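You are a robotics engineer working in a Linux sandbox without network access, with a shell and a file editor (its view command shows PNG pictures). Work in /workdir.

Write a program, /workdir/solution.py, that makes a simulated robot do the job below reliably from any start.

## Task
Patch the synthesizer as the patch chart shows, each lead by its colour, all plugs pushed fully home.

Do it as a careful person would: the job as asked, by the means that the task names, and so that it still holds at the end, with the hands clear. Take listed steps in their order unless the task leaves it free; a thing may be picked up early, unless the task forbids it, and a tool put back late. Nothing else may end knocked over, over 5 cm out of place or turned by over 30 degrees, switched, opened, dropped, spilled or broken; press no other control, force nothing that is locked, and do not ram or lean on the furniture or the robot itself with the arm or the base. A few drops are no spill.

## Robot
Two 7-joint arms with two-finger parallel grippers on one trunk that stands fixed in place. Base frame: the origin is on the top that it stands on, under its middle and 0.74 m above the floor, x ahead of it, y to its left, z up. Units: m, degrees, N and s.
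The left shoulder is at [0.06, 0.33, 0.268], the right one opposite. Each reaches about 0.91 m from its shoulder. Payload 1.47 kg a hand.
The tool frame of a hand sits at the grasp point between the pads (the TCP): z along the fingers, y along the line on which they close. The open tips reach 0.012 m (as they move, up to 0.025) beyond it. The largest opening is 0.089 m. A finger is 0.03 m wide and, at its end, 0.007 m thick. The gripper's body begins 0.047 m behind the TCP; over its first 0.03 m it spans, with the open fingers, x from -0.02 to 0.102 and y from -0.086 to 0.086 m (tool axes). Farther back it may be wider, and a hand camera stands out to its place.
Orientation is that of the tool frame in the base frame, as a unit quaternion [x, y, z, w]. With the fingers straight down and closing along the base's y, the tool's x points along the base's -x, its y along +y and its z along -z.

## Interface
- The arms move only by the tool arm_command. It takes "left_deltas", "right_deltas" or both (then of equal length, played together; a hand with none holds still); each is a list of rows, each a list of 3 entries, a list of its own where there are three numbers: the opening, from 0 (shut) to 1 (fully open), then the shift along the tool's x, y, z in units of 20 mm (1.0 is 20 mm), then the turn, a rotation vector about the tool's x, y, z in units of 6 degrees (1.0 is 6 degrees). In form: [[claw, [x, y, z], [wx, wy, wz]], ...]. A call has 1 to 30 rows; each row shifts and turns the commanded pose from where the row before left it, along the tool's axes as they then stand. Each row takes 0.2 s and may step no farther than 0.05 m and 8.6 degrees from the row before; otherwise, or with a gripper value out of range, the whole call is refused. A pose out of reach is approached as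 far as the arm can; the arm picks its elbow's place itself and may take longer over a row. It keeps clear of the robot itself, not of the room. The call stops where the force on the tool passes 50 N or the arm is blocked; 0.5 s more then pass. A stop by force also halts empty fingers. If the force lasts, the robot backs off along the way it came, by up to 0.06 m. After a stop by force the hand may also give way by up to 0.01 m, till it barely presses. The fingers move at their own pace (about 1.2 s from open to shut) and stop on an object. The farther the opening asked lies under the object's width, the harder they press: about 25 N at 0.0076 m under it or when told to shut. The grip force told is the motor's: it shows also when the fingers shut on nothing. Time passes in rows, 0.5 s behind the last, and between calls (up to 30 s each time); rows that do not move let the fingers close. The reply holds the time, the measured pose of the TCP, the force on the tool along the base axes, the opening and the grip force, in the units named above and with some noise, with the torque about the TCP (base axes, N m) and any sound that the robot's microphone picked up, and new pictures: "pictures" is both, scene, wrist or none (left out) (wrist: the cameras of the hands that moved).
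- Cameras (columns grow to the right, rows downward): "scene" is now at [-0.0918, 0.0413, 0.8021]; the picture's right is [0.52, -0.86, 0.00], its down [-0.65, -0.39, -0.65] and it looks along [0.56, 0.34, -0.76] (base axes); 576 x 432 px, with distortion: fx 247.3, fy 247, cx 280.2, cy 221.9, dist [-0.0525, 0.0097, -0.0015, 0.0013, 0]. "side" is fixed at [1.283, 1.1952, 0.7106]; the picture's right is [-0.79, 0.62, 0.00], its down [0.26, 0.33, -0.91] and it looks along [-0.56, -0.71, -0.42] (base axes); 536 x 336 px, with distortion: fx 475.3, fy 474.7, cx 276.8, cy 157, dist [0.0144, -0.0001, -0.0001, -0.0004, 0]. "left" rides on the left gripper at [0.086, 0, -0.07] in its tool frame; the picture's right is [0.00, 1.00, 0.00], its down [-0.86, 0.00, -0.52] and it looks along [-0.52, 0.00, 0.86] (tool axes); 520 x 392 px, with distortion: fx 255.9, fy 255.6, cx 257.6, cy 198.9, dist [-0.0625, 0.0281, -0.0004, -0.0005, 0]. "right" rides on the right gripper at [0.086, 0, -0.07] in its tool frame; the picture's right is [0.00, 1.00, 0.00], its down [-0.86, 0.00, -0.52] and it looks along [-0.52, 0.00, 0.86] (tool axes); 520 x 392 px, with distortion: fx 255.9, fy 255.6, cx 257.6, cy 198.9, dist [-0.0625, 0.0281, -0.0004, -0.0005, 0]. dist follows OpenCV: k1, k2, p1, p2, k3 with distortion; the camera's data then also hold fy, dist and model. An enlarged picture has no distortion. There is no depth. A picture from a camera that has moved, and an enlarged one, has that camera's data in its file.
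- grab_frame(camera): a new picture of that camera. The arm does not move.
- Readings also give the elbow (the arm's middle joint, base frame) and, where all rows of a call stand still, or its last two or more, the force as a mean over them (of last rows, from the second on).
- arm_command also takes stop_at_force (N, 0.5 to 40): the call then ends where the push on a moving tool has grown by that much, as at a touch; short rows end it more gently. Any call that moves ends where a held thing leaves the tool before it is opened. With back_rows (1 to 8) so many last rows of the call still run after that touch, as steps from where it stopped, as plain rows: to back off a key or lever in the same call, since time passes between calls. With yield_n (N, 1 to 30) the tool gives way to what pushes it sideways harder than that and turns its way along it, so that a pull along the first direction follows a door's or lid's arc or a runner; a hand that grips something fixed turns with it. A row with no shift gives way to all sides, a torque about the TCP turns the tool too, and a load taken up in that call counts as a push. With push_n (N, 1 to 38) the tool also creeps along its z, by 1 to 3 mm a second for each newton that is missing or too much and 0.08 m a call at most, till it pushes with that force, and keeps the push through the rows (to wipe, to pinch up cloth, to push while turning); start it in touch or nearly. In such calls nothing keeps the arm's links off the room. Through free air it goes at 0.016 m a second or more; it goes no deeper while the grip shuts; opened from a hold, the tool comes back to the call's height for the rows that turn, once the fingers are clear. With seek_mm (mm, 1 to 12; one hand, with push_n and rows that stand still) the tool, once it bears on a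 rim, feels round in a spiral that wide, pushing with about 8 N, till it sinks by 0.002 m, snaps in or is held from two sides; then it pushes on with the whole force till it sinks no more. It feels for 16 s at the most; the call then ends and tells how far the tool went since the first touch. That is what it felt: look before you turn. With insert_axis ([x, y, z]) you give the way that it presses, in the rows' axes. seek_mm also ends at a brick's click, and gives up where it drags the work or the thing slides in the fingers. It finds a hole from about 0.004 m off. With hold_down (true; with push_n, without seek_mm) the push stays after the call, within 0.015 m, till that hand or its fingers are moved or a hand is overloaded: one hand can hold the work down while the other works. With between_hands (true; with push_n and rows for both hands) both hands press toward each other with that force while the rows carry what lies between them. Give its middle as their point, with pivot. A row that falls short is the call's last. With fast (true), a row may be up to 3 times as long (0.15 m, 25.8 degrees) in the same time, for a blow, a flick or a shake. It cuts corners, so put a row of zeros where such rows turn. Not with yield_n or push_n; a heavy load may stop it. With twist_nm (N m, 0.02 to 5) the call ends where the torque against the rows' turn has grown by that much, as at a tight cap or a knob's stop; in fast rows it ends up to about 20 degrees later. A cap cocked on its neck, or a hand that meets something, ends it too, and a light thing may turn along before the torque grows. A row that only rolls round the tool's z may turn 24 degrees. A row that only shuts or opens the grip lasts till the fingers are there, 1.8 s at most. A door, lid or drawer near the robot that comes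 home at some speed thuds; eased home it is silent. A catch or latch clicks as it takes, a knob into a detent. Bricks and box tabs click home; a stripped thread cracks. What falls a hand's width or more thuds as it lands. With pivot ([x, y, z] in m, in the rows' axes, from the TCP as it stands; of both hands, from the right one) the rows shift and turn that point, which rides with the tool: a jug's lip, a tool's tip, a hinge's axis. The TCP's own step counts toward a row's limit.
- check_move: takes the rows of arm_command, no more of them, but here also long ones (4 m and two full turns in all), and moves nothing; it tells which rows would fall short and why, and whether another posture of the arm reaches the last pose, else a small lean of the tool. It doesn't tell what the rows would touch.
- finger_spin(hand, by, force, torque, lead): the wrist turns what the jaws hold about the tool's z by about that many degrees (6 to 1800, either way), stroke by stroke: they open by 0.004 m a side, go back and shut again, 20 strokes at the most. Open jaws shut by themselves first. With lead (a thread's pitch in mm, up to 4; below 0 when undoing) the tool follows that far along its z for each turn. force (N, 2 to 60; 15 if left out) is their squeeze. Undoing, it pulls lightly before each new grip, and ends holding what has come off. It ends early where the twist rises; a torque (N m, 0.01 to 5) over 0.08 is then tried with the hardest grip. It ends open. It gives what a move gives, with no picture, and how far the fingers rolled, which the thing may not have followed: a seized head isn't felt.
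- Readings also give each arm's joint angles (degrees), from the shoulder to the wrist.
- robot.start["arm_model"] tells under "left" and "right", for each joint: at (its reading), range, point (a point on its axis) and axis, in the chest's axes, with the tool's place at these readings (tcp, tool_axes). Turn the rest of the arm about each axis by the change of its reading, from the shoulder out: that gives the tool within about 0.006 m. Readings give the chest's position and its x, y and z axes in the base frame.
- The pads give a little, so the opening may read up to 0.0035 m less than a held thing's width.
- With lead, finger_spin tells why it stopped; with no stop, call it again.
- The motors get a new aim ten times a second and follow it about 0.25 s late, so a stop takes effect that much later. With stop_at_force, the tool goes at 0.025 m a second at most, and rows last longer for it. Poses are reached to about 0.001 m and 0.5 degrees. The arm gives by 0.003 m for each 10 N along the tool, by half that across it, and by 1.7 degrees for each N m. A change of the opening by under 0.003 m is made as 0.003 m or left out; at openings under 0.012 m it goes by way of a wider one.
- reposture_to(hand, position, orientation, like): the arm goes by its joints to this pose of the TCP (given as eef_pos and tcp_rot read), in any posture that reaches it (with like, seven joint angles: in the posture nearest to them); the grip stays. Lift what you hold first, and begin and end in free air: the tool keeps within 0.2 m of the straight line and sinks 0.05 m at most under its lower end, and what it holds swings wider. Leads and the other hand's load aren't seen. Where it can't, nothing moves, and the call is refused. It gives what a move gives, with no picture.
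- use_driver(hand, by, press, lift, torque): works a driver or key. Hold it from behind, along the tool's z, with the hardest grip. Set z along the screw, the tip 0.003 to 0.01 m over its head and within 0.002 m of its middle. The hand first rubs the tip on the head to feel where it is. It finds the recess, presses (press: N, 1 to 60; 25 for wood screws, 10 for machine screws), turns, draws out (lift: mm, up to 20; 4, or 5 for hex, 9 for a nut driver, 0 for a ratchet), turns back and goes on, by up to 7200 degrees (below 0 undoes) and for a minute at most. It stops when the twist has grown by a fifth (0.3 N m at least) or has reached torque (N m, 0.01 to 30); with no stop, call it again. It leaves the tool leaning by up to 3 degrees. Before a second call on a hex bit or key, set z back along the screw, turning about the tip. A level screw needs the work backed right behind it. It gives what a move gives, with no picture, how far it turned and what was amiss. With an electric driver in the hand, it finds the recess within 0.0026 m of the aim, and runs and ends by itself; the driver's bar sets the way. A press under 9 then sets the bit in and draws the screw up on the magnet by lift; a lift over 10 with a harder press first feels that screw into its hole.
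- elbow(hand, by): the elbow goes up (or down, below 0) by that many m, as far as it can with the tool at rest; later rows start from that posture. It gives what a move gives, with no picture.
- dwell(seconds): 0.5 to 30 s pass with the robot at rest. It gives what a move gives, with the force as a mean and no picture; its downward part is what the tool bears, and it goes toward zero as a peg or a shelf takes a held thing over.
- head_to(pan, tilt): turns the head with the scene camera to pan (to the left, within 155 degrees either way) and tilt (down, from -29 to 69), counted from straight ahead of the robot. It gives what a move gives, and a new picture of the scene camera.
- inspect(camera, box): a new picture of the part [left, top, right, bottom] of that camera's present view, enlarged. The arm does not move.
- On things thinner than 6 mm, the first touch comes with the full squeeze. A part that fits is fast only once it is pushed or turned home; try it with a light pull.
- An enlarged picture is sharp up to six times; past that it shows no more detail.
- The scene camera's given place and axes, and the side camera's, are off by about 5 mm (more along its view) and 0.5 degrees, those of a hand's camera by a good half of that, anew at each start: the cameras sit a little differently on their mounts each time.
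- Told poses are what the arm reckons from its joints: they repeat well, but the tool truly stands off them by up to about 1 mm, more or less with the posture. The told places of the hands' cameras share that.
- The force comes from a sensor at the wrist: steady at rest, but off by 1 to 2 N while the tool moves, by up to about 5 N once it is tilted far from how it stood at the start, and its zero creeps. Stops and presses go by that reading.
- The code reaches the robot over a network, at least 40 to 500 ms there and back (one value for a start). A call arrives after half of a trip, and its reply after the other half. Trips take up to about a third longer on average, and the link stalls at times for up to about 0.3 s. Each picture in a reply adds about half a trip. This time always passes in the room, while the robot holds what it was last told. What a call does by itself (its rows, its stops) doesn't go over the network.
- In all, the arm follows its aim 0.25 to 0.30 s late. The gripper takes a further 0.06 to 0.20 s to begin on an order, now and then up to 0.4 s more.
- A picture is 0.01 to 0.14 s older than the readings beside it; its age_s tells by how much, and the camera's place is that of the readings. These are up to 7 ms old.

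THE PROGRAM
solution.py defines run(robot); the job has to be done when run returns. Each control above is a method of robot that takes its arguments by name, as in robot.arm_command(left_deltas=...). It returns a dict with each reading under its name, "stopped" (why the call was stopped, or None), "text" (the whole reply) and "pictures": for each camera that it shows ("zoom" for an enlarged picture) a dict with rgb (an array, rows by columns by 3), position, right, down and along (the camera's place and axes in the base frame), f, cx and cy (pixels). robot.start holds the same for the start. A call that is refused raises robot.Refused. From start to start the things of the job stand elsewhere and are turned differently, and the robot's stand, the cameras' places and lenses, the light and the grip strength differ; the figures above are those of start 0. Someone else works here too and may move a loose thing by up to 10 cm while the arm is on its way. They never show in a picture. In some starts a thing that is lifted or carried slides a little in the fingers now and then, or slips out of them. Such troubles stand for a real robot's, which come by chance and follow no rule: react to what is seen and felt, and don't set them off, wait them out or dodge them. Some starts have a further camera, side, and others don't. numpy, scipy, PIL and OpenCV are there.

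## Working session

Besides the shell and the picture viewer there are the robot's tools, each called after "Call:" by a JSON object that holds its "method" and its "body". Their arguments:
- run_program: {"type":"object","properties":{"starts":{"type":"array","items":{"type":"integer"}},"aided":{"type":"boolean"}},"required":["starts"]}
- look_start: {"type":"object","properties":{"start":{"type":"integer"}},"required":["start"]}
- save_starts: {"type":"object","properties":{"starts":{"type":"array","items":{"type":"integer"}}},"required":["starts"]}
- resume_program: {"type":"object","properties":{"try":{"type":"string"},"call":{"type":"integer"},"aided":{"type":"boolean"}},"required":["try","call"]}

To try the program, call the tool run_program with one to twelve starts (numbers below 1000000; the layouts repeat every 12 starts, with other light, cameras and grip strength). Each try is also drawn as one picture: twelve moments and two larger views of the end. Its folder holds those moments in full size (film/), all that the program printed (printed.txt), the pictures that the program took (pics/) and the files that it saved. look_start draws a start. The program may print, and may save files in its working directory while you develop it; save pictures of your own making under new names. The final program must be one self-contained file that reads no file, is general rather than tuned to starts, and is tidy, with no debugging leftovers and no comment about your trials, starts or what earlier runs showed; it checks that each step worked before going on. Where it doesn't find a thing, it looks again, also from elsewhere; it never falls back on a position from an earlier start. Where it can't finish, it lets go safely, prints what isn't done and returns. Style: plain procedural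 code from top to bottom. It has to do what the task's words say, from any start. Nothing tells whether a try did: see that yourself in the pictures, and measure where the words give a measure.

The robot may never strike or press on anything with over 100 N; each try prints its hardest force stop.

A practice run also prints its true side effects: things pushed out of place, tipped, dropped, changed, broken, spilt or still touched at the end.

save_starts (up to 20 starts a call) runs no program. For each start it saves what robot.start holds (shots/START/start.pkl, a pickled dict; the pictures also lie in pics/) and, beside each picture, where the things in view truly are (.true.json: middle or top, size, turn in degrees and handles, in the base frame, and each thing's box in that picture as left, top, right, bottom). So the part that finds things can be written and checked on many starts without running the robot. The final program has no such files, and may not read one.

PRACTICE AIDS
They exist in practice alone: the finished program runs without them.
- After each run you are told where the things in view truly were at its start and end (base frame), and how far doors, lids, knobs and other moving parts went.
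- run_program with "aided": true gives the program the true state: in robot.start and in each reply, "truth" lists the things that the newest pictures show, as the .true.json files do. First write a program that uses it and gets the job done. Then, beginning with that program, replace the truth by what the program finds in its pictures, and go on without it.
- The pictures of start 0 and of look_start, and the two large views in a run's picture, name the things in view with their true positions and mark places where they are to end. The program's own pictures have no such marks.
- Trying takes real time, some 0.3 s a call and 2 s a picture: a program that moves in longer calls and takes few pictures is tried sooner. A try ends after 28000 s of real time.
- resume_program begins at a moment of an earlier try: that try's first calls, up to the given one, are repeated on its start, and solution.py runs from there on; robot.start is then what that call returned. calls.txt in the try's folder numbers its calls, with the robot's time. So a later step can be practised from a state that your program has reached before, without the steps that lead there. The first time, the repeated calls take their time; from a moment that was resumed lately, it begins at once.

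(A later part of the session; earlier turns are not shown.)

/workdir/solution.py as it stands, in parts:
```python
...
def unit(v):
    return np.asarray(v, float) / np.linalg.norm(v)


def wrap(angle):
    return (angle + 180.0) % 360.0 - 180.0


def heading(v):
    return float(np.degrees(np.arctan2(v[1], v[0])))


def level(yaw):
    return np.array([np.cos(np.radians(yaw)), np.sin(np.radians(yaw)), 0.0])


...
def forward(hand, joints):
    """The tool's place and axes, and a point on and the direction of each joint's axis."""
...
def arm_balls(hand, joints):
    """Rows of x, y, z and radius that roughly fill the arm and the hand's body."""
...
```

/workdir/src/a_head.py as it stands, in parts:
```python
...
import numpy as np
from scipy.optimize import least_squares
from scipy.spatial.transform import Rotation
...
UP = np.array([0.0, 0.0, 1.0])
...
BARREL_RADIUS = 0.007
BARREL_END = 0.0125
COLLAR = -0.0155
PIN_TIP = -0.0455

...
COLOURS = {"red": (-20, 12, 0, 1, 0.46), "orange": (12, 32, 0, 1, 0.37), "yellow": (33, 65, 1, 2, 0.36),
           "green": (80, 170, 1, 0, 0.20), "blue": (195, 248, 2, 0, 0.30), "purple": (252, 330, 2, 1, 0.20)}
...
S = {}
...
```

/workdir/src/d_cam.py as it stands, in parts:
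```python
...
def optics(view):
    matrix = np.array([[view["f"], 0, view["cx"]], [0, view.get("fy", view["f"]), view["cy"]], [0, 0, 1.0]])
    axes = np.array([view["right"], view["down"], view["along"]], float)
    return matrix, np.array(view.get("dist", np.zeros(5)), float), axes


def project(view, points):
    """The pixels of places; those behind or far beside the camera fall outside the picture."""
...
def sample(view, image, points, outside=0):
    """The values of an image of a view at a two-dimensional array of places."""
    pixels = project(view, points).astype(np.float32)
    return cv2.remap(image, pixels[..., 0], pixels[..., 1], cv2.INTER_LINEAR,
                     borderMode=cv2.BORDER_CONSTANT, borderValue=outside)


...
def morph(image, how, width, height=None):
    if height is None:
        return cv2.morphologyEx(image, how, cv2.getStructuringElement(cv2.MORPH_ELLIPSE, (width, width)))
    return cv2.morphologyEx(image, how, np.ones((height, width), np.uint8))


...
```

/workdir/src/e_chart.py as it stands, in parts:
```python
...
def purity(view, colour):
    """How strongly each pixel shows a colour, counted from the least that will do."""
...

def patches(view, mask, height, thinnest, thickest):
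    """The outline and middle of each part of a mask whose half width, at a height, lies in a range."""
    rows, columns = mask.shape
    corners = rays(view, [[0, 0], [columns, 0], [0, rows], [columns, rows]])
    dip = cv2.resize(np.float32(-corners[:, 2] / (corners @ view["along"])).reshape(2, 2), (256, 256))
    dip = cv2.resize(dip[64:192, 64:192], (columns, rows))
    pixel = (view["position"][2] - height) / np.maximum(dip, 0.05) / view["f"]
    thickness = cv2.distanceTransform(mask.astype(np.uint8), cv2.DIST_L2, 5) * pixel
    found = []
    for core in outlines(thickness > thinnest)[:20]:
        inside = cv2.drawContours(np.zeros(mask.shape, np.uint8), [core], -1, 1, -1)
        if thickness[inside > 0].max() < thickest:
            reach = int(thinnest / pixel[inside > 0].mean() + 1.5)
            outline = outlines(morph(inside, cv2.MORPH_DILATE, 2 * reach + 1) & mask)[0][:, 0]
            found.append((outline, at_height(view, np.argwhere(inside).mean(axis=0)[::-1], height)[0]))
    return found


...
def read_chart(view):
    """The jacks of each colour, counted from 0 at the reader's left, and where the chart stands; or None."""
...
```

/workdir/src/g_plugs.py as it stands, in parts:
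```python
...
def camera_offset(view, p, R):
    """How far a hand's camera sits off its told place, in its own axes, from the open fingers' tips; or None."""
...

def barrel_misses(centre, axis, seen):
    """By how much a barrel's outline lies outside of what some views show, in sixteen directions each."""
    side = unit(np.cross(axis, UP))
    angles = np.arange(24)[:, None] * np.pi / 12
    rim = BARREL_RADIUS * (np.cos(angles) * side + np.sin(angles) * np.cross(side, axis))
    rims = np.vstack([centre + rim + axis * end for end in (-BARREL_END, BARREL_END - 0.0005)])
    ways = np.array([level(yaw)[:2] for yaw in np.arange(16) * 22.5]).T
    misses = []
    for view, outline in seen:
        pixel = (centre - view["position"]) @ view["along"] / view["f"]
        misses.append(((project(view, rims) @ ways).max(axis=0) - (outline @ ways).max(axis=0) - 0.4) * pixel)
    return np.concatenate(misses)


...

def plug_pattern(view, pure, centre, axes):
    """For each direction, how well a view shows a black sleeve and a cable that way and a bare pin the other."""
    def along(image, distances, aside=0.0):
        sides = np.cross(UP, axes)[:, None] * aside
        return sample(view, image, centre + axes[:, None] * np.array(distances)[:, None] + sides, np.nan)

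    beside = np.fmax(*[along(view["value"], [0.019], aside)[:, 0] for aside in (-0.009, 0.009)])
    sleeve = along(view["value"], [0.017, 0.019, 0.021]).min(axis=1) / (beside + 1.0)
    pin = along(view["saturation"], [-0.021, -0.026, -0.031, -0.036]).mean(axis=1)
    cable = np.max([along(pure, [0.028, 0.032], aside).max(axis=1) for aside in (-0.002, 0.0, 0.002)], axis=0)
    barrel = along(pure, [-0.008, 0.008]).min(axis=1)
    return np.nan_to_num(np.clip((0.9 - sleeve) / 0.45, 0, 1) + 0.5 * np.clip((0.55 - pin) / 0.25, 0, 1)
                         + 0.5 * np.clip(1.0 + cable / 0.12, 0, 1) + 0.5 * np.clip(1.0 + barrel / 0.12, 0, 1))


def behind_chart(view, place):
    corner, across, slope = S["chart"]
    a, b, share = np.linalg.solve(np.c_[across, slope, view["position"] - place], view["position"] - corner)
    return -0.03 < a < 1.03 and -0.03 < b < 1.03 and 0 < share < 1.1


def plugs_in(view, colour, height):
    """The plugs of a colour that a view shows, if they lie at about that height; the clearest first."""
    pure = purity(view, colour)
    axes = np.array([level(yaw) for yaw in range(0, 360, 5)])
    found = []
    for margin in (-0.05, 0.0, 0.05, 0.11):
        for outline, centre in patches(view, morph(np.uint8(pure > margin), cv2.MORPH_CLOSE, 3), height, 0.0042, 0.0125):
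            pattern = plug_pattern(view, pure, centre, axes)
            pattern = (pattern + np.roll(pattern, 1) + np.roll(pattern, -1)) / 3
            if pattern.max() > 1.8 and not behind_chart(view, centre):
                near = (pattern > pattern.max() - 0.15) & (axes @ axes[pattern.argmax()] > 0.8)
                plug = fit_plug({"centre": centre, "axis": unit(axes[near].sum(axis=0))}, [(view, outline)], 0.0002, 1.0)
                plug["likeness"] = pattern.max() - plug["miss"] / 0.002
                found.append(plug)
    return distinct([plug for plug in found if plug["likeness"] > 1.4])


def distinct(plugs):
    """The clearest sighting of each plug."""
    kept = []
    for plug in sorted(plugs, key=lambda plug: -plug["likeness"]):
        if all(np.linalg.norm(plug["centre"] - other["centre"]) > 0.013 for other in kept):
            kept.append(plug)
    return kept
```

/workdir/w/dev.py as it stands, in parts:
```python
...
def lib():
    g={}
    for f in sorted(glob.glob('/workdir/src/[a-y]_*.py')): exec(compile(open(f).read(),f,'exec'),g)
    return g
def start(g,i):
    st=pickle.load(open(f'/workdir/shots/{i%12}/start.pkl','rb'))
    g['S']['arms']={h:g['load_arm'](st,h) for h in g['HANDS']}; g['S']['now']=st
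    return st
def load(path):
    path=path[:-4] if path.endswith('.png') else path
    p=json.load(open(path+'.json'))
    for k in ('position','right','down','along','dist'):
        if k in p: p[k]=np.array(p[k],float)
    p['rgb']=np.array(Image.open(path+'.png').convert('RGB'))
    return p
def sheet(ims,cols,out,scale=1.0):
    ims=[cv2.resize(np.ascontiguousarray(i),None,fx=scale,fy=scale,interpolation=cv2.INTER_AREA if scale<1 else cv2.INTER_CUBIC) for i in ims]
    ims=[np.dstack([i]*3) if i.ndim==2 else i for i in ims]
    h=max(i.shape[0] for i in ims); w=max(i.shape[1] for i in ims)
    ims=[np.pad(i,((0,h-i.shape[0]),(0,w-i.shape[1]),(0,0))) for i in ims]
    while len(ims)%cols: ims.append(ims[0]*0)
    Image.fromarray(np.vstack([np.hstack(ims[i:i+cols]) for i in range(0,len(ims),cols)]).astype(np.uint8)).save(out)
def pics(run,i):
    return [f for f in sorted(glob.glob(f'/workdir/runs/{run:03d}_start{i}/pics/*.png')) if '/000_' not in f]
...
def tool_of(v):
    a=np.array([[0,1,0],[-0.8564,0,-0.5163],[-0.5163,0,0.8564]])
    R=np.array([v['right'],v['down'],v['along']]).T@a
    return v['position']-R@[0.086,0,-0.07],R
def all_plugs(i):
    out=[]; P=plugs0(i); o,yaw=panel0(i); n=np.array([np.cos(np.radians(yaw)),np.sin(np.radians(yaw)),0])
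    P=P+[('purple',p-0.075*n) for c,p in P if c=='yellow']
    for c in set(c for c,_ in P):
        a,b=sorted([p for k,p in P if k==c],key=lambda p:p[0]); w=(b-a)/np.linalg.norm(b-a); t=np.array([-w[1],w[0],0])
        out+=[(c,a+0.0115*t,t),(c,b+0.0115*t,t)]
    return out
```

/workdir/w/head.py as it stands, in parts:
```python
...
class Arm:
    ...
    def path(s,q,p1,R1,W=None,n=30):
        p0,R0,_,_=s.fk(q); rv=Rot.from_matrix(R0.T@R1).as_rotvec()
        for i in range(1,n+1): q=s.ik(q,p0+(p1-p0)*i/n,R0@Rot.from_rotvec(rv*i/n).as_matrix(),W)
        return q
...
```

```bash
cd /workdir && cut -c1-100 runs/011_start110/log.txt | grep -E "rep|arm" | head -30; for s in 108 109 111 112 113 114 115 116 117 118 119; do echo $s; grep -E "rep" runs/011_start$s/log.txt | head -2| cut -c1-100; done; grep -h "joint angles" runs/011_start110/calls.txt | head -3; head -5 runs/011_start110/calls.txt
```

```text
   3.7    #1 rep L [0.4201, 0.46, 0.3001] [-127, 39, 125, 122, -31, 84, 8] F [0.2, -0.4, 0.3] 0.0887
   7.3    #2 rep R [0.4201, -0.4599, 0.3002] [47, -35, -51, 122, -27, 81, 5] F [0.1, -0.2, -0.1] 0.0
  12.1    #9 rep L [0.6405, 0.3602, 0.1301] [-130, -56, 104, 93, 56, 76, -35] F [0.6, -0.5, 0.3] 0.0
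  14.0    #11 rep L [0.5781, 0.081, 0.2003] [-124, -25, 143, 93, 15, 66, 14] F [0.2, -0.3, -0.2] 0.0
  16.1    #13 rep L [0.4197, 0.4611, 0.3002] [-127, 39, 125, 121, -31, 84, 8] F [0.4, 0.0, 0.2] 0.08
  18.7    #14 rep R [0.6406, -0.3604, 0.1295] [49, 54, -73, 94, 53, 73, -34] F [0.0, -0.3, 0.3] 0.08
  20.7    #16 rep R [0.5745, -0.1177, 0.2007] [48, 20, -30, 98, 11, 64, 16] F [-0.4, -0.3, -0.3] 0.0
  22.7    #18 rep R [0.4194, -0.4602, 0.2999] [46, -35, -51, 122, -27, 81, 4] F [-0.1, -0.1, -0.1] 0
  25.1    #19 rep L [0.3639, 0.1408, 0.4471] [-120, 1, 145, 81, 9, 120, 29] F [0.3, -0.5, 0.0] 0.088
  27.8    #22 rep L [0.5207, 0.076, 0.1288] [-122, -19, 148, 112, 13, 51, 108] F [0.5, -0.2, -0.1] 0
  30.2    #23 arm L [0.5207, 0.0755, 0.1292] [-121, -19, 148, 111, 13, 51, 108] F [0.4, -0.4, -0.1] 
  31.4    #26 arm L [0.56, 0.0736, 0.0832] [-128, -30, 151, 104, 18, 49, 103] F [0.2, -0.2, -0.2] 0.
  32.9    #29 arm L [0.5599, 0.0735, 0.1999] [-125, -21, 148, 97, 12, 64, 107] F [0.0, -0.4, 0.0] 0.
  34.8    #30 rep L [0.4059, 0.4011, 0.1168] [-128, 26, 116, 148, -31, 48, 122] F [0.4, 0.1, 0.2] 0.
  35.6    #31 arm L [0.4058, 0.401, 0.1166] [-128, 25, 116, 148, -31, 48, 122] F [0.2, -0.1, 0.3] 0.
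  36.9    #34 arm L [0.4442, 0.414, 0.0726] [-94, 12, 80, 143, -21, 36, 112] F [0.8, -0.4, 0.4] 0.02
  38.5    #37 arm L [0.4425, 0.4135, 0.1996] [-127, 26, 120, 134, -25, 62, 118] F [0.3, 0.1, -0.3] 0
  40.2    #38 rep L [0.2724, 0.4102, 0.1169] [-146, 72, 122, 167, -55, 79, 103] F [0.2, 0.2, 0.4] 0.
  41.0    #39 arm L [0.2726, 0.4103, 0.1169] [-145, 72, 122, 167, -54, 79, 103] F [0.3, 0.1, 0.3] 0.
  42.0    #42 arm L [0.2628, 0.4114, 0.1071] [-148, 73, 121, 169, -56, 79, 102] F [0.4, 0.1, -0.1] 0
  43.0    #45 arm L [0.2629, 0.4114, 0.1071] [-148, 73, 121, 169, -56, 79, 102] F [0.7, 0.1, -0.1] 0
  44.2    #46 arm L [0.2629, 0.4114, 0.1071] [-148, 73, 121, 169, -56, 79, 102] F [0.6, 0.1, 0.0] 0.
  45.8    #48 arm L [0.2629, 0.4114, 0.1071] [-148, 73, 121, 169, -56, 79, 102] F [0.5, -0.1, -0.1] 
  47.0    #49 arm L [0.2634, 0.4105, 0.1996] [-144, 75, 138, 159, -40, 91, 102] F [0.2, 0.0, 0.0] 0.
108
   3.5    #1 rep L [0.4197, 0.4599, 0.3] [47, -34, -51, 122, -26, 82, 4] F [0.2, 0.2, -0.3] 0.0888  
   7.4    #2 rep R [0.4198, -0.4598, 0.2998] [46, -35, -51, 122, -27, 81, 5] F [0.0, 0.0, -0.4] 0.08
109
   3.8    #1 rep L [0.4197, 0.4603, 0.2999] [46, -34, -51, 122, -26, 81, 4] F [-0.4, -0.3, -0.4] 0.0
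   7.5    #2 rep R [0.4199, -0.4598, 0.3] [46, -34, -51, 122, -27, 81, 4] F [0.1, -0.2, 0.1] 0.0887 
111
   3.6    #1 rep L [0.4204, 0.4599, 0.2999] [46, -35, -51, 122, -27, 81, 5] F [-0.2, 0.1, 0.7] 0.089
   7.3    #2 rep R [0.4197, -0.4599, 0.2997] [47, -35, -51, 122, -27, 81, 5] F [0.1, 0.0, 0.1] 0.089
112
   3.7    #1 rep L [0.4199, 0.4596, 0.2999] [46, -35, -51, 122, -27, 81, 5] F [-0.1, 0.2, 0.1] 0.088
   7.6    #2 rep R [0.4198, -0.4603, 0.3002] [46, -34, -51, 122, -27, 82, 4] F [-0.1, -0.2, -0.1] 0.
113
   3.8    #1 rep L [0.42, 0.4601, 0.3] [-127, 39, 125, 122, -31, 84, 8] F [0.0, 0.2, 0.0] 0.089  
   7.4    #2 rep R [0.4201, -0.4595, 0.2999] [46, -34, -51, 122, -26, 81, 5] F [0.3, -0.2, 0.0] 0.08
114
   3.5    #1 rep L [0.42, 0.4603, 0.2999] [46, -34, -51, 122, -26, 81, 4] F [-0.2, 0.0, 0.2] 0.0888 
   7.1    #2 rep R [0.42, -0.4601, 0.2998] [47, -35, -51, 122, -27, 81, 5] F [-0.1, -0.2, 0.0] 0.088
115
   3.6    #1 rep L [0.4195, 0.4604, 0.3] [46, -34, -51, 122, -27, 82, 4] F [-0.2, -0.3, 0.2] 0.0888 
   7.3    #2 rep R [0.4201, -0.4598, 0.2999] [47, -34, -51, 122, -26, 82, 5] F [0.0, -0.1, 0.1] 0.08
116
   3.8    #1 rep L [0.4197, 0.4601, 0.3002] [46, -34, -51, 122, -26, 81, 4] F [0.1, 0.0, -0.3] 0.088
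   7.3    #2 rep R [0.4199, -0.4607, 0.2995] [46, -35, -51, 122, -27, 81, 4] F [0.1, 0.1, 0.1] 0.088
117
   4.1    #1 rep L [0.4193, 0.4602, 0.3] [46, -34, -51, 122, -26, 81, 4] F [-0.2, -0.3, 0.0] 0.0888 
   7.9    #2 rep R [0.4202, -0.4604, 0.2992] [47, -35, -51, 122, -27, 81, 5] F [0.0, 0.1, 0.0] 0.088
118
   3.6    #1 rep L [0.4193, 0.46, 0.3004] [46, -35, -51, 122, -26, 81, 4] F [0.0, 0.5, 0.1] 0.0888  
   7.3    #2 rep R [0.4199, -0.4603, 0.2995] [46, -34, -51, 122, -26, 81, 4] F [0.2, 0.2, 0.1] 0.088
119
   4.2    #1 rep L [0.4201, 0.46, 0.3003] [46, -34, -51, 122, -26, 81, 4] F [0.4, 0.1, 0.0] 0.0889  
   8.3    #2 rep R [0.4201, -0.4605, 0.2996] [47, -35, -51, 122, -27, 81, 4] F [-0.2, -0.1, 0.3] 0.0
1 3.7 s reposture_to
2 7.3 s reposture_to
3 8.6 s head_to
4 8.7 s inspect
5 9.1 s inspect
```

```bash
cd /workdir && python3 - <<'E'
import sys; sys.path.insert(0,'w')
from dev import *
g=lib(); g['log']=lambda *a:0; globals().update(g)
st=start(g,0)
for q in ([47,-34,-51,122,-26,82,4],[-127,39,125,122,-31,84,8],[60,0,-35,81,9,120,29],[34,-72,-58,167,-55,79,103],[-146,72,122,167,-55,79,103]):
    p,R,P,A=forward('left',np.array(q,float)); print(q,p); print(np.c_[P,A][:4]); print(arm_balls('left',np.array(q,float))[5:9])
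for s in range(108,120):
    print(read_chart(load(pics(11,s)[11]))[1])
E
python3 - <<'E'
import sys; sys.path.insert(0,'/workdir/w')
from dev import *
import os
print(os.listdir('/workdir/runs/011_start110/film'))
E
```

```text
[47, -34, -51, 122, -26, 82, 4] [0.4224 0.4522 0.3033]
[[ 0.0599  0.3299  0.2681  0.      0.     -1.    ]
 [ 0.0599  0.3299  0.2681  0.7314  0.6819  0.    ]
 [-0.0519  0.4497  0.5111  0.3813 -0.409  -0.829 ]
 [-0.0033  0.4575  0.5295  0.0209  0.9004 -0.4346]]
[[-0.0059  0.2685  0.2681  0.066 ]
 [-0.025   0.289   0.3096  0.066 ]
 [-0.046   0.3115  0.3551  0.066 ]
 [-0.0226  0.3524  0.3759  0.066 ]]
[-127, 39, 125, 122, -31, 84, 8] [0.4217 0.4592 0.2976]
[[ 0.0599  0.3299  0.2681  0.      0.     -1.    ]
 [ 0.0599  0.3299  0.2681 -0.7987 -0.6018  0.    ]
 [-0.0511  0.4772  0.4958  0.3787 -0.5026 -0.7772]
 [-0.0026  0.4844  0.5147  0.075   0.8536 -0.5155]]
[[0.1318 0.3841 0.2681 0.066 ]
 [0.1128 0.4092 0.307  0.066 ]
 [0.092  0.4368 0.3497 0.066 ]
 [0.0466 0.4223 0.3691 0.066 ]]
[60, 0, -35, 81, 9, 120, 29] [0.3701 0.1417 0.4366]
[[ 0.0599  0.3299  0.2681  0.      0.     -1.    ]
 [ 0.0599  0.3299  0.2681  0.8661  0.4999  0.    ]
 [ 0.0599  0.3299  0.5612 -0.     -0.     -1.    ]
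 [ 0.1075  0.3077  0.5611  0.4227  0.9063  0.    ]]
[[-0.018   0.2849  0.2681  0.066 ]
 [-0.018   0.2849  0.3181  0.066 ]
 [-0.018   0.2849  0.3731  0.066 ]
 [ 0.0209  0.3074  0.3981  0.066 ]]
[34, -72, -58, 167, -55, 79, 103] [0.2738 0.4123 0.1177]
[[ 0.0599  0.3299  0.2681  0.      0.     -1.    ]
 [ 0.0599  0.3299  0.2681  0.5592  0.829   0.    ]
 [-0.1712  0.4858  0.3587  0.7884 -0.5319 -0.309 ]
 [-0.1391  0.5178  0.3851  0.0791  0.5859 -0.8065]]
[[ 0.0096  0.2553  0.2681  0.066 ]
 [-0.0299  0.2819  0.2835  0.066 ]
 [-0.0732  0.3111  0.3005  0.066 ]
 [-0.0678  0.3617  0.3083  0.066 ]]
[-146, 72, 122, 167, -55, 79, 103] [0.2738 0.4124 0.1177]
[[ 0.0599  0.3299  0.2681  0.      0.     -1.    ]
 [ 0.0599  0.3299  0.2681 -0.5592 -0.829   0.    ]
 [-0.1712  0.4858  0.3586  0.7884 -0.5319 -0.309 ]
 [-0.1391  0.5179  0.3851  0.0791  0.5859 -0.8065]]
[[ 0.1102  0.4045  0.2681  0.066 ]
 [ 0.0708  0.4311  0.2836  0.066 ]
 [ 0.0274  0.4604  0.3005  0.066 ]
 [-0.0174  0.4363  0.3083  0.066 ]]
(array([ 0.1252, -0.2   ,  0.267 ]), array([-0.0111,  0.4199,  0.    ]), array([ 0.135 ,  0.0036, -0.267 ]))
(array([ 0.1162, -0.2003,  0.267 ]), array([0.0208, 0.4195, 0.    ]), array([ 0.1348, -0.0067, -0.267 ]))
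(array([ 0.1273, -0.2185,  0.267 ]), array([0.0303, 0.4189, 0.    ]), array([ 0.1346, -0.0097, -0.267 ]))
(array([ 0.1483, -0.2123,  0.267 ]), array([-0.0315,  0.4188, -0.    ]), array([ 0.1346,  0.0101, -0.267 ]))
(array([ 0.1329, -0.1971,  0.267 ]), array([0.018 , 0.4196, 0.    ]), array([ 0.1349, -0.0058, -0.267 ]))
(array([ 0.1064, -0.2287,  0.267 ]), array([ 0.0171,  0.4197, -0.    ]), array([ 0.1349, -0.0055, -0.267 ]))
(array([ 0.1375, -0.1764,  0.267 ]), array([-0.0011,  0.42  , -0.    ]), array([ 0.135 ,  0.0004, -0.267 ]))
(array([ 0.1221, -0.1764,  0.267 ]), array([0.0241, 0.4193, 0.    ]), array([ 0.1348, -0.0078, -0.267 ]))
(array([ 0.1461, -0.1829,  0.267 ]), array([-0.0096,  0.4199,  0.    ]), array([ 0.135 ,  0.0031, -0.267 ]))
(array([ 0.158, -0.212,  0.267]), array([-0.0255,  0.4192, -0.    ]), array([ 0.1348,  0.0082, -0.267 ]))
(array([ 0.1712, -0.2229,  0.267 ]), array([-0.017 ,  0.4197, -0.    ]), array([ 0.1349,  0.0055, -0.267 ]))
(array([ 0.1363, -0.1999,  0.267 ]), array([-0.0057,  0.42  , -0.    ]), array([ 0.135 ,  0.0018, -0.267 ]))
['05_21s.png', '11_47s.png', '02_9s.png', '07_33s.png', '04_14s.png', '00_0s.png', '03_9s.png', '06_28s.png', '01_7s.png', '08_38s.png', '09_38s.png', '10_44s.png']
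```

View /workdir/runs/011_start110/film.png

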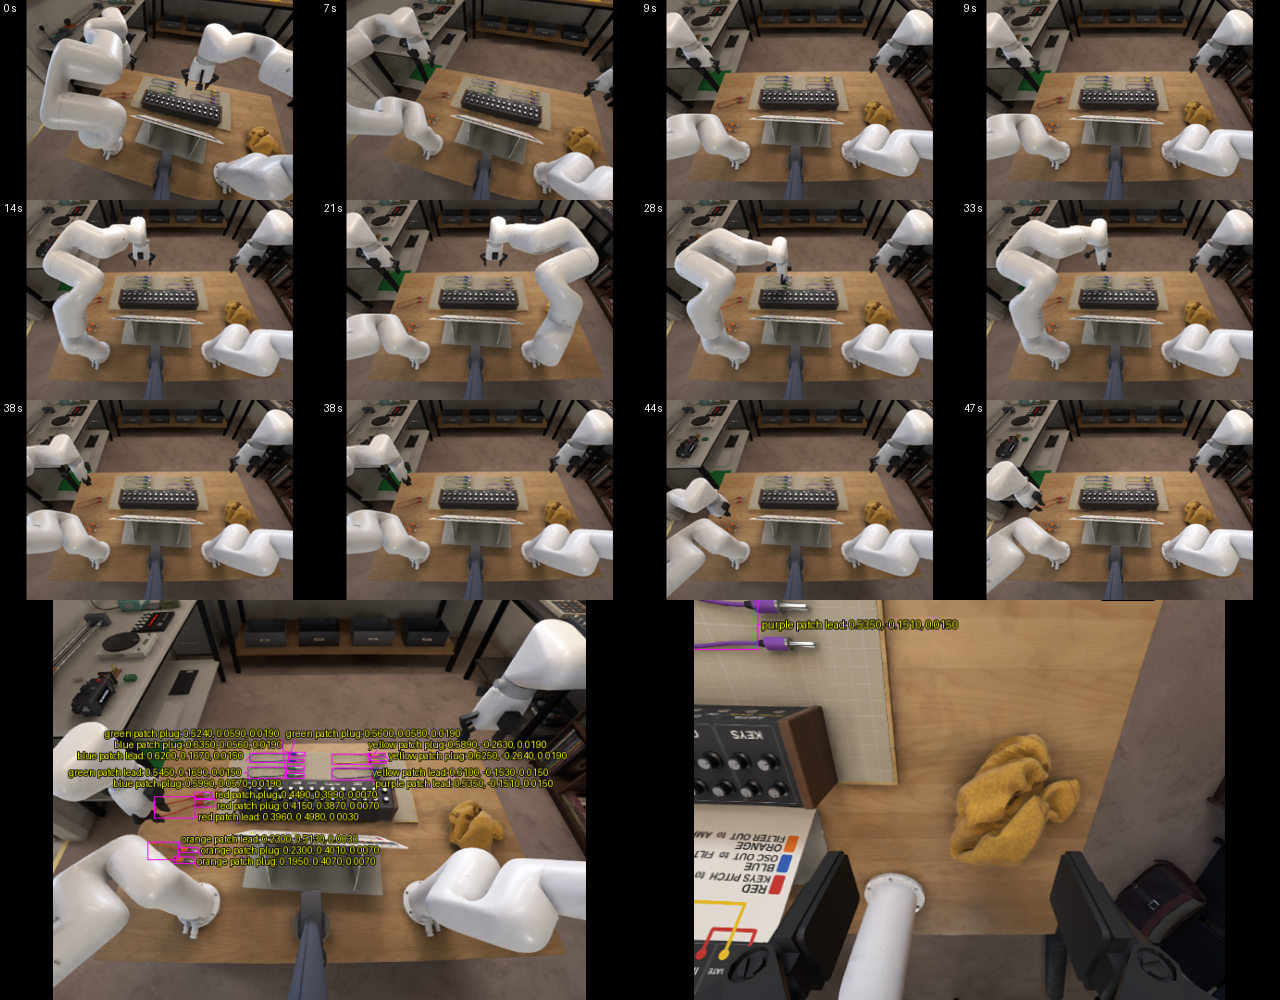

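```bash
cd /workdir && python3 - <<'E'
import re
s=open('src/g_plugs.py').read()
a=s.index('def barrel_misses'); b=s.index('def plug_pattern')
new='''def colour_edges(view, centre, axis):
    """Places round a plug where its colour ends as seen from a camera, and the way out of the colour at each."""
    toward = view["position"] - centre
    side = unit(np.cross(axis, toward))
    near = np.cross(side, axis)
    arc = np.array([near * np.cos(angle) + side * np.sin(angle) for angle in np.linspace(-0.6, 0.6, 5)])
    behind = toward @ axis > 0
    length = np.linspace(-0.009, 0.009, 7)[:, None] * axis
    parts = [(length + side * BARREL_RADIUS, side), (length - side * BARREL_RADIUS, -side),
             (arc * BARREL_RADIUS - axis * BARREL_END, -axis),
             (arc * (SLEEVE_RADII[0] if behind else BARREL_RADIUS) + axis * BARREL_END, axis),
             (arc[1:4] * (CABLE_RADIUS if behind else SLEEVE_RADII[1]) + axis * SLEEVE_END, -axis)]
    return (centre + np.vstack([places for places, _ in parts]),
            np.vstack([np.tile(way, (len(places), 1)) for places, way in parts]))


def trace_edges(view, colour, centre, axis, reach):
    """The pixels where the colour falls off fastest near a plug's edges, their directions and that fall."""
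    places, ways = colour_edges(view, centre, axis)
    steps = np.linspace(-reach, reach, 41)
    size = np.linalg.norm(centre - view["position"]) / view["f"]
    profiles = sample(view, richness(view, colour), places[:, None] + ways[:, None] * steps[:, None], np.nan)
    blur = max(size, 0.0002) / (steps[1] - steps[0])
    falls = np.nan_to_num(-gaussian_filter1d(profiles, blur, axis=1, order=1, mode="nearest")) * blur
    peaks = np.maximum(falls - 0.7 * falls.max(axis=1, keepdims=True), 0) + 1e-9
    peaks *= np.abs(steps - steps[falls.argmax(axis=1)][:, None]) <= 2 * blur * (steps[1] - steps[0])
    found = places + ways * (peaks @ steps / peaks.sum(axis=1))[:, None]
    pixels = project(view, found)
    outward = project(view, found + 0.001 * ways) - pixels
    return pixels, outward * size / (np.linalg.norm(outward, axis=1, keepdims=True) + 1e-9), falls.max(axis=1)


def fit_plug(plug, views, doubts):
    """A plug's place and direction from its edges; the doubts are those of its given height and pitch."""
    def axis_of(guess):
        return level(guess[3]) * np.cos(np.radians(guess[4])) + UP * np.sin(np.radians(guess[4]))

    def misses(guess):
        return np.concatenate([((project(view, colour_edges(view, guess[:3], axis_of(guess))[0]) - pixels) * ways).sum(axis=1)
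                               for view, (pixels, ways, _) in zip(views, traced)])

    def cost(guess):
        return np.r_[misses(guess) * clear / grain, (guess - first)[2:] / [doubts[0], 5.0, doubts[1]]]

    first = fitted = np.r_[plug["centre"], heading(plug["axis"]), np.degrees(np.arcsin(plug["axis"][2]))]
    grain = max(0.0002, 0.3 * np.linalg.norm(plug["centre"] - views[0]["position"]) / views[0]["f"])
    for reach in (0.005, 0.003, 0.0015):
        traced = [trace_edges(view, plug["colour"], fitted[:3], axis_of(fitted), reach + grain) for view in views]
        clear = np.concatenate([falls for _, _, falls in traced]) > 2.0
        fitted = least_squares(cost, fitted, loss="soft_l1" if reach > 0.002 else "cauchy", max_nfev=12,
                               x_scale=[0.001, 0.001, 0.001, 3.0, 3.0]).x
    return dict(plug, centre=fitted[:3], axis=axis_of(fitted),
                match=float(np.mean(clear & (np.abs(misses(fitted)) < 3 * grain))),
                misses=misses(fitted), falls=np.concatenate([falls for _, _, falls in traced]),  #DEV
                )


'''
s=s[:a]+new+s[b:]
a=s.index('def plugs_in'); b=s.index('def distinct')
s=s[:a]+'''def plugs_in(view, colour, height):
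    """The plugs of a colour that a view shows, if they lie at about that height; the clearest first."""
    pure = purity(view, colour)
    axes = np.array([level(yaw) for yaw in range(0, 360, 5)])
    rough = []
    for margin in (-0.05, 0.0, 0.05, 0.11):
        for _, centre in patches(view, morph(np.uint8(pure > margin), cv2.MORPH_CLOSE, 3), height, 0.0042, 0.0125):
            pattern = plug_pattern(view, pure, centre, axes)
            pattern = (pattern + np.roll(pattern, 1) + np.roll(pattern, -1)) / 3
            if pattern.max() > 1.8 and not behind_chart(view, centre):
                near = (pattern > pattern.max() - 0.15) & (axes @ axes[pattern.argmax()] > 0.8)
                rough.append({"colour": colour, "centre": centre, "axis": unit(axes[near].sum(axis=0)),
                              "likeness": pattern.max()})
    found = [fit_plug(plug, [view], (0.0002, 1.0)) for plug in distinct(rough)]
    return [plug for plug in found if plug["match"] > 0.3]


'''+s[b:]
open('src/g_plugs.py','w').write(s)
s=open('src/a_head.py').read()
s=s.replace("from scipy.optimize","from scipy.ndimage import gaussian_filter1d\nfrom scipy.optimize")
s=s.replace("COLLAR = -0.0155\n","SLEEVE_RADII = (0.0045, 0.003)\nSLEEVE_END = 0.0225\nCABLE_RADIUS = 0.002\nCOLLAR = -0.0155\n")
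open('src/a_head.py','w').write(s)
s=open('src/e_chart.py').read()
s=s.replace('''def patches(''','''def richness(view, colour):
    """A measure of a colour that, unlike its purity, mixes evenly along an edge."""
    if colour not in view:
        _, _, strong, weak, least = COLOURS[colour]
        rgb = view["rgb"].astype(np.float32)
        view[colour] = cv2.GaussianBlur(rgb[..., strong] * (1 - 0.6 * least) - rgb[..., weak], (0, 0), 1.0)
    return view[colour]


def patches(''')
open('src/e_chart.py','w').write(s)
E
cat > w/t19.py <<'E'
import sys; sys.path.insert(0,'w')
from dev import *
g=lib(); L=[]; g['log']=lambda *a: L.append(a); globals().update(g)
ims=[]; D=[]; M=[]; F=[]
for s in range(108,120):
    P=pics(11,s); T=all_plugs(s); S['chart']=read_chart(load(P[11]))[1]
    v=load(P[6]); p,R=tool_of(v); off=camera_offset(v,p,R)
    if off is None: print('no offset',s); continue
    for c,i in (('green',13),('red',17),('orange',21)):
        if s==110 and c=='orange': continue
        p,t=max([(p,t) for k,p,t in T if k==c],key=lambda a:a[0][0])
        V=[load(P[j]) for j in (i,i+2)]
        for v in V: v['position']=v['position']+optics(v)[2].T@off
        f=min(plugs_in(V[0],c,p[2]),key=lambda f:np.linalg.norm(f['centre']-p))
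        f=fit_plug(f,V,(0.01,10)); f2=fit_plug(dict(f,centre=f['centre']*[1,1,0]+UP*p[2],axis=level(heading(f['axis']))),V,(1e-5,0.01))
        D.append(np.r_[(f['centre']-p)@np.array([t,np.cross(UP,t),UP]).T*1e3,wrap(heading(f['axis'])-heading(t)),np.degrees(f['axis'][2]),f['match']]); M.append(f2['misses']*1e3); F.append(f2['falls'])
        print(s,c,D[-1].round(2))
        if s in(108,110):
          for v in V:
            k=3; im=cv2.resize(v['rgb'],None,fx=k,fy=k); px=(project(v,colour_edges(v,f['centre'],f['axis'])[0])+.5)*k
            for x,y in px: cv2.circle(im,(int(x),int(y)),2,(0,255,255),-1)
            x0,y0=px.mean(0).astype(int); ims.append(im[max(0,y0-280):y0+250,max(0,x0-130):x0+130])
print(np.mean(D,0),np.std(D,0)); print(np.median(M,0).reshape(2,-1).round(2)); print(np.std(M,0).reshape(2,-1).round(2)); print(np.min(F,0).reshape(2,-1).round(1)); sheet(ims,6,'w/a.png',1)
E
python3 w/t19.py
```

```text
no offset 108
no offset 109
110 green [-0.95  0.91 -2.02 -0.22 -0.63  1.  ]
110 red [-1.16  0.6  -2.23 -0.67 -1.31  1.  ]
no offset 111
112 green [-0.04 -0.34 -4.19  1.   -2.01  1.  ]
112 red [ 0.25  0.21 -2.55 -0.94 -0.86  1.  ]
112 orange [ 0.89  0.2  -1.07 -0.75 -0.26  1.  ]
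113 green [-2.36  0.43 -4.09  0.26 -1.32  1.  ]
113 red [-0.64  0.48 -1.5   0.02  0.8   0.78]
113 orange [-1.26  0.59 -3.31 -0.98 -0.93  1.  ]
114 green [-0.23 -1.22 -2.85  0.35 -1.17  1.  ]
114 red [-0.73  0.06 -3.54 -0.47 -1.84  1.  ]
114 orange [ 0.36 -1.32 -0.89  0.28  0.28  1.  ]
115 green [-1.51  0.24 -3.89 -0.41 -1.43  1.  ]
115 red [-1.81  1.06 -3.53  2.95 -1.19  1.  ]
115 orange [-1.18  0.27 -1.38 -2.87 -0.2   1.  ]
116 green [-0.14 -0.16 -1.75  0.23  0.71  0.93]
116 red [-0.68 -1.   -1.95  0.03  0.24  1.  ]
116 orange [ 0.08 -1.72 -2.13 -0.56 -0.22  1.  ]
117 green [-0.95  0.02 -3.18  1.07 -1.34  0.98]
117 red [-2.14 -0.62 -3.67 -0.82 -1.89  1.  ]
117 orange [-1.11 -0.44 -3.21  0.04 -2.09  1.  ]
no offset 118
no offset 119
[-0.7651 -0.0877 -2.646  -0.1229 -0.8337  0.9843] [0.8312 0.7422 1.0087 1.0808 0.866  0.0501]
[[ 0.49  0.46  0.43  0.41  0.39  0.36  0.3   0.01  0.02  0.07  0.11  0.07  0.1   0.11 -0.07 -0.04  0.04  0.04  0.04  0.12  0.14  0.15  0.17  0.2  -0.44 -0.47 -0.47]
 [ 0.1   0.09  0.1   0.05  0.06  0.01 -0.01  0.32  0.33  0.37  0.4   0.45  0.47  0.49  0.49  0.43  0.42  0.44  0.41 -0.46 -0.32 -0.3  -0.14 -0.16  0.09  0.01 -0.1 ]]
[[0.41 0.37 0.33 0.3  0.26 0.23 0.21 0.33 0.29 0.26 0.21 0.18 0.17 0.15 0.15 0.1  0.09 0.08 0.11 0.18 0.18 0.15 0.16 0.17 0.14 0.14 0.14]
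 [0.1  0.14 0.17 0.22 0.27 0.31 0.37 0.2  0.23 0.28 0.32 0.37 0.41 0.45 0.24 0.21 0.21 0.2  0.22 0.26 0.21 0.19 0.21 0.28 0.24 0.21 0.2 ]]
[[ 8.4  8.   7.9  8.4  8.3  8.   8.4  5.   5.1  5.3  5.6  5.8  5.6  5.6  8.   9.3 12.3 12.8 10.8  5.6  6.7  7.4  8.   6.9  7.7  8.9  9. ]
 [ 8.4  8.1  7.8  7.8  7.7  7.6  7.6  5.4  4.9  4.8  4.9  4.9  4.1  4.7  6.2  7.7 10.  10.   8.9  4.5  5.   5.9  6.3  6.2  5.5  5.8  6.6]]
```

```bash
cd /workdir && cat > w/t20.py <<'E'
import sys; sys.path.insert(0,'w')
from dev import *
g=lib(); L=[]; g['log']=lambda *a: L.append(a); globals().update(g)
data=[]
for s in range(108,120):
    P=pics(11,s); T=all_plugs(s); S['chart']=read_chart(load(P[11]))[1]
    v=load(P[6]); p,R=tool_of(v); off=camera_offset(v,p,R)
    if off is None: continue
    for c,i in (('green',13),('red',17),('orange',21)):
        if s==110 and c=='orange': continue
        p,t=max([(p,t) for k,p,t in T if k==c],key=lambda a:a[0][0])
        V=[load(P[j]) for j in (i,i+2)]
        for v in V: v['position']=v['position']+optics(v)[2].T@off
        f=min(plugs_in(V[0],c,p[2]),key=lambda f:np.linalg.norm(f['centre']-p))
        f=fit_plug(f,V,(0.01,10))
        for v in V:
            f1=fit_plug(f,[v],(0.003,3))
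            data.append((v,p,f1,trace_edges(v,c,f1['centre'],f1['axis'],0.0012)))
def setp(k):
    g['BARREL_RADIUS'],g['BARREL_END'],g['SLEEVE_RADII'],g['SLEEVE_END']=k[0],k[1],(0.0045,0.003),k[2]
def cost(x):
    setp(x[:3]); out=[]
    for n,(v,p,f,(px,w,fl)) in enumerate(data):
        q=x[3+3*n:6+3*n]
        out.append(((project(v,colour_edges(v,np.r_[q[:2],p[2]],level(q[2]*1e3))[0])-px)*w).sum(1)*1e3)
    return np.concatenate(out)
x0=np.r_[0.007,0.0125,0.0225,np.concatenate([np.r_[f['centre'][:2],heading(f['axis'])/1e3] for v,p,f,_ in data])]
r=least_squares(cost,x0,x_scale=1e-3,loss='soft_l1',f_scale=0.1,max_nfev=15); print(r.x[:3]*1e3)
M=r.fun.reshape(len(data),-1); print(np.median(M[::2],0).round(2)); print(np.median(M[1::2],0).round(2)); print(M.std(0).round(2))
for c in ('green','red','orange'): print(c,np.median([m for m,d in zip(M,data) if d[2]['colour']==c],0).round(2))
E
python3 w/t20.py
```

```text
[ 6.8057 13.5355 23.9703]
[-0.02 -0.04 -0.02 -0.01  0.01  0.04  0.07  0.03 -0.03 -0.05 -0.06 -0.08 -0.12 -0.12  2.45  2.47  2.59  2.62  2.61 -0.63 -0.66 -0.66 -0.66 -0.58 -0.08 -0.05 -0.05]
[-0.02 -0.02 -0.04 -0.04 -0.05 -0.05 -0.05 -0.03 -0.03 -0.04 -0.05 -0.04 -0.07 -0.05  2.4   2.38  2.38  2.42  2.4  -0.81 -0.73 -0.79 -0.71 -0.76  0.01 -0.01 -0.02]
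[0.12 0.12 0.14 0.16 0.18 0.2  0.22 0.09 0.1  0.09 0.09 0.1  0.1  0.12 0.53 0.57 0.6  0.62 0.63 0.54 0.54 0.56 0.56 0.54 0.63 0.63 0.64]
green [ 0.1   0.08  0.08  0.08  0.1   0.12  0.15  0.07  0.06  0.05  0.01 -0.02 -0.03 -0.07  2.9   2.96  3.02  3.08  3.08 -1.27 -1.26 -1.28 -1.21 -1.2   0.61  0.58  0.6 ]
red [-0.06 -0.04 -0.04 -0.03 -0.02 -0.01 -0.    0.01 -0.01 -0.04 -0.05 -0.06 -0.08 -0.1   2.4   2.38  2.38  2.42  2.43 -0.63 -0.66 -0.66 -0.64 -0.58 -0.08 -0.06 -0.06]
orange [-0.05 -0.07 -0.09 -0.1  -0.12 -0.13 -0.13 -0.1  -0.1  -0.11 -0.12 -0.11 -0.09 -0.09  1.92  1.88  1.94  1.93  1.88 -0.24 -0.19 -0.2  -0.14 -0.18 -0.67 -0.69 -0.73]
```

View /workdir/w/a.png

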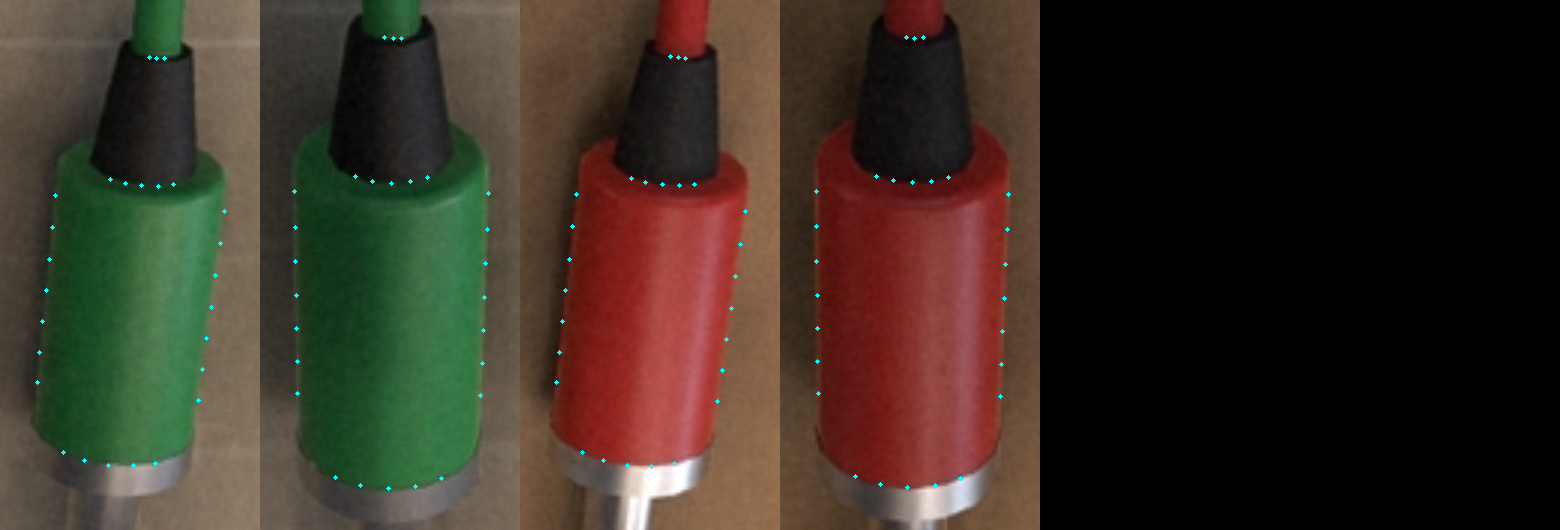

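```bash
cd /workdir && sed -i "s/x_scale=1e-3,loss='soft_l1',f_scale=0.1,max_nfev=15/x_scale=1e-3,method='lm'/" w/t20.py && python3 w/t20.py
```

```text
[ 6.7856 12.4518 22.1525]
[-0.01 -0.   -0.   -0.02 -0.02 -0.01 -0.02  0.01 -0.01  0.01 -0.02 -0.01 -0.02 -0.03 -0.06 -0.03  0.03  0.03  0.01 -0.01 -0.01  0.02  0.04  0.1   0.06  0.04  0.03]
[-0.01 -0.01 -0.03 -0.03 -0.03 -0.01 -0.02 -0.01 -0.01 -0.02 -0.03 -0.03 -0.04 -0.02  0.01 -0.01 -0.02  0.03  0.02 -0.08  0.   -0.05  0.06 -0.02 -0.03 -0.05 -0.07]
[0.1  0.09 0.09 0.09 0.09 0.09 0.09 0.09 0.09 0.12 0.1  0.09 0.09 0.09 0.08 0.08 0.08 0.08 0.08 0.07 0.06 0.06 0.05 0.09 0.08 0.07 0.08]
green [ 0.13  0.11  0.12  0.09  0.08  0.06  0.07  0.11  0.12  0.1   0.09  0.09  0.09  0.08 -0.05  0.    0.08  0.1   0.07 -0.01  0.03  0.02  0.08  0.12  0.05  0.03  0.03]
red [-0.01 -0.01 -0.03 -0.03 -0.03 -0.01 -0.03 -0.   -0.01 -0.02 -0.03 -0.03 -0.03 -0.03  0.02 -0.   -0.    0.02  0.01 -0.03 -0.   -0.01  0.03  0.02 -0.    0.   -0.01]
orange [-0.08 -0.09 -0.09 -0.09 -0.11 -0.1  -0.11 -0.08 -0.07 -0.1  -0.11 -0.11 -0.1  -0.08 -0.05 -0.07 -0.03 -0.02 -0.07 -0.11 -0.06 -0.07 -0.03 -0.05 -0.01 -0.04 -0.06]
```

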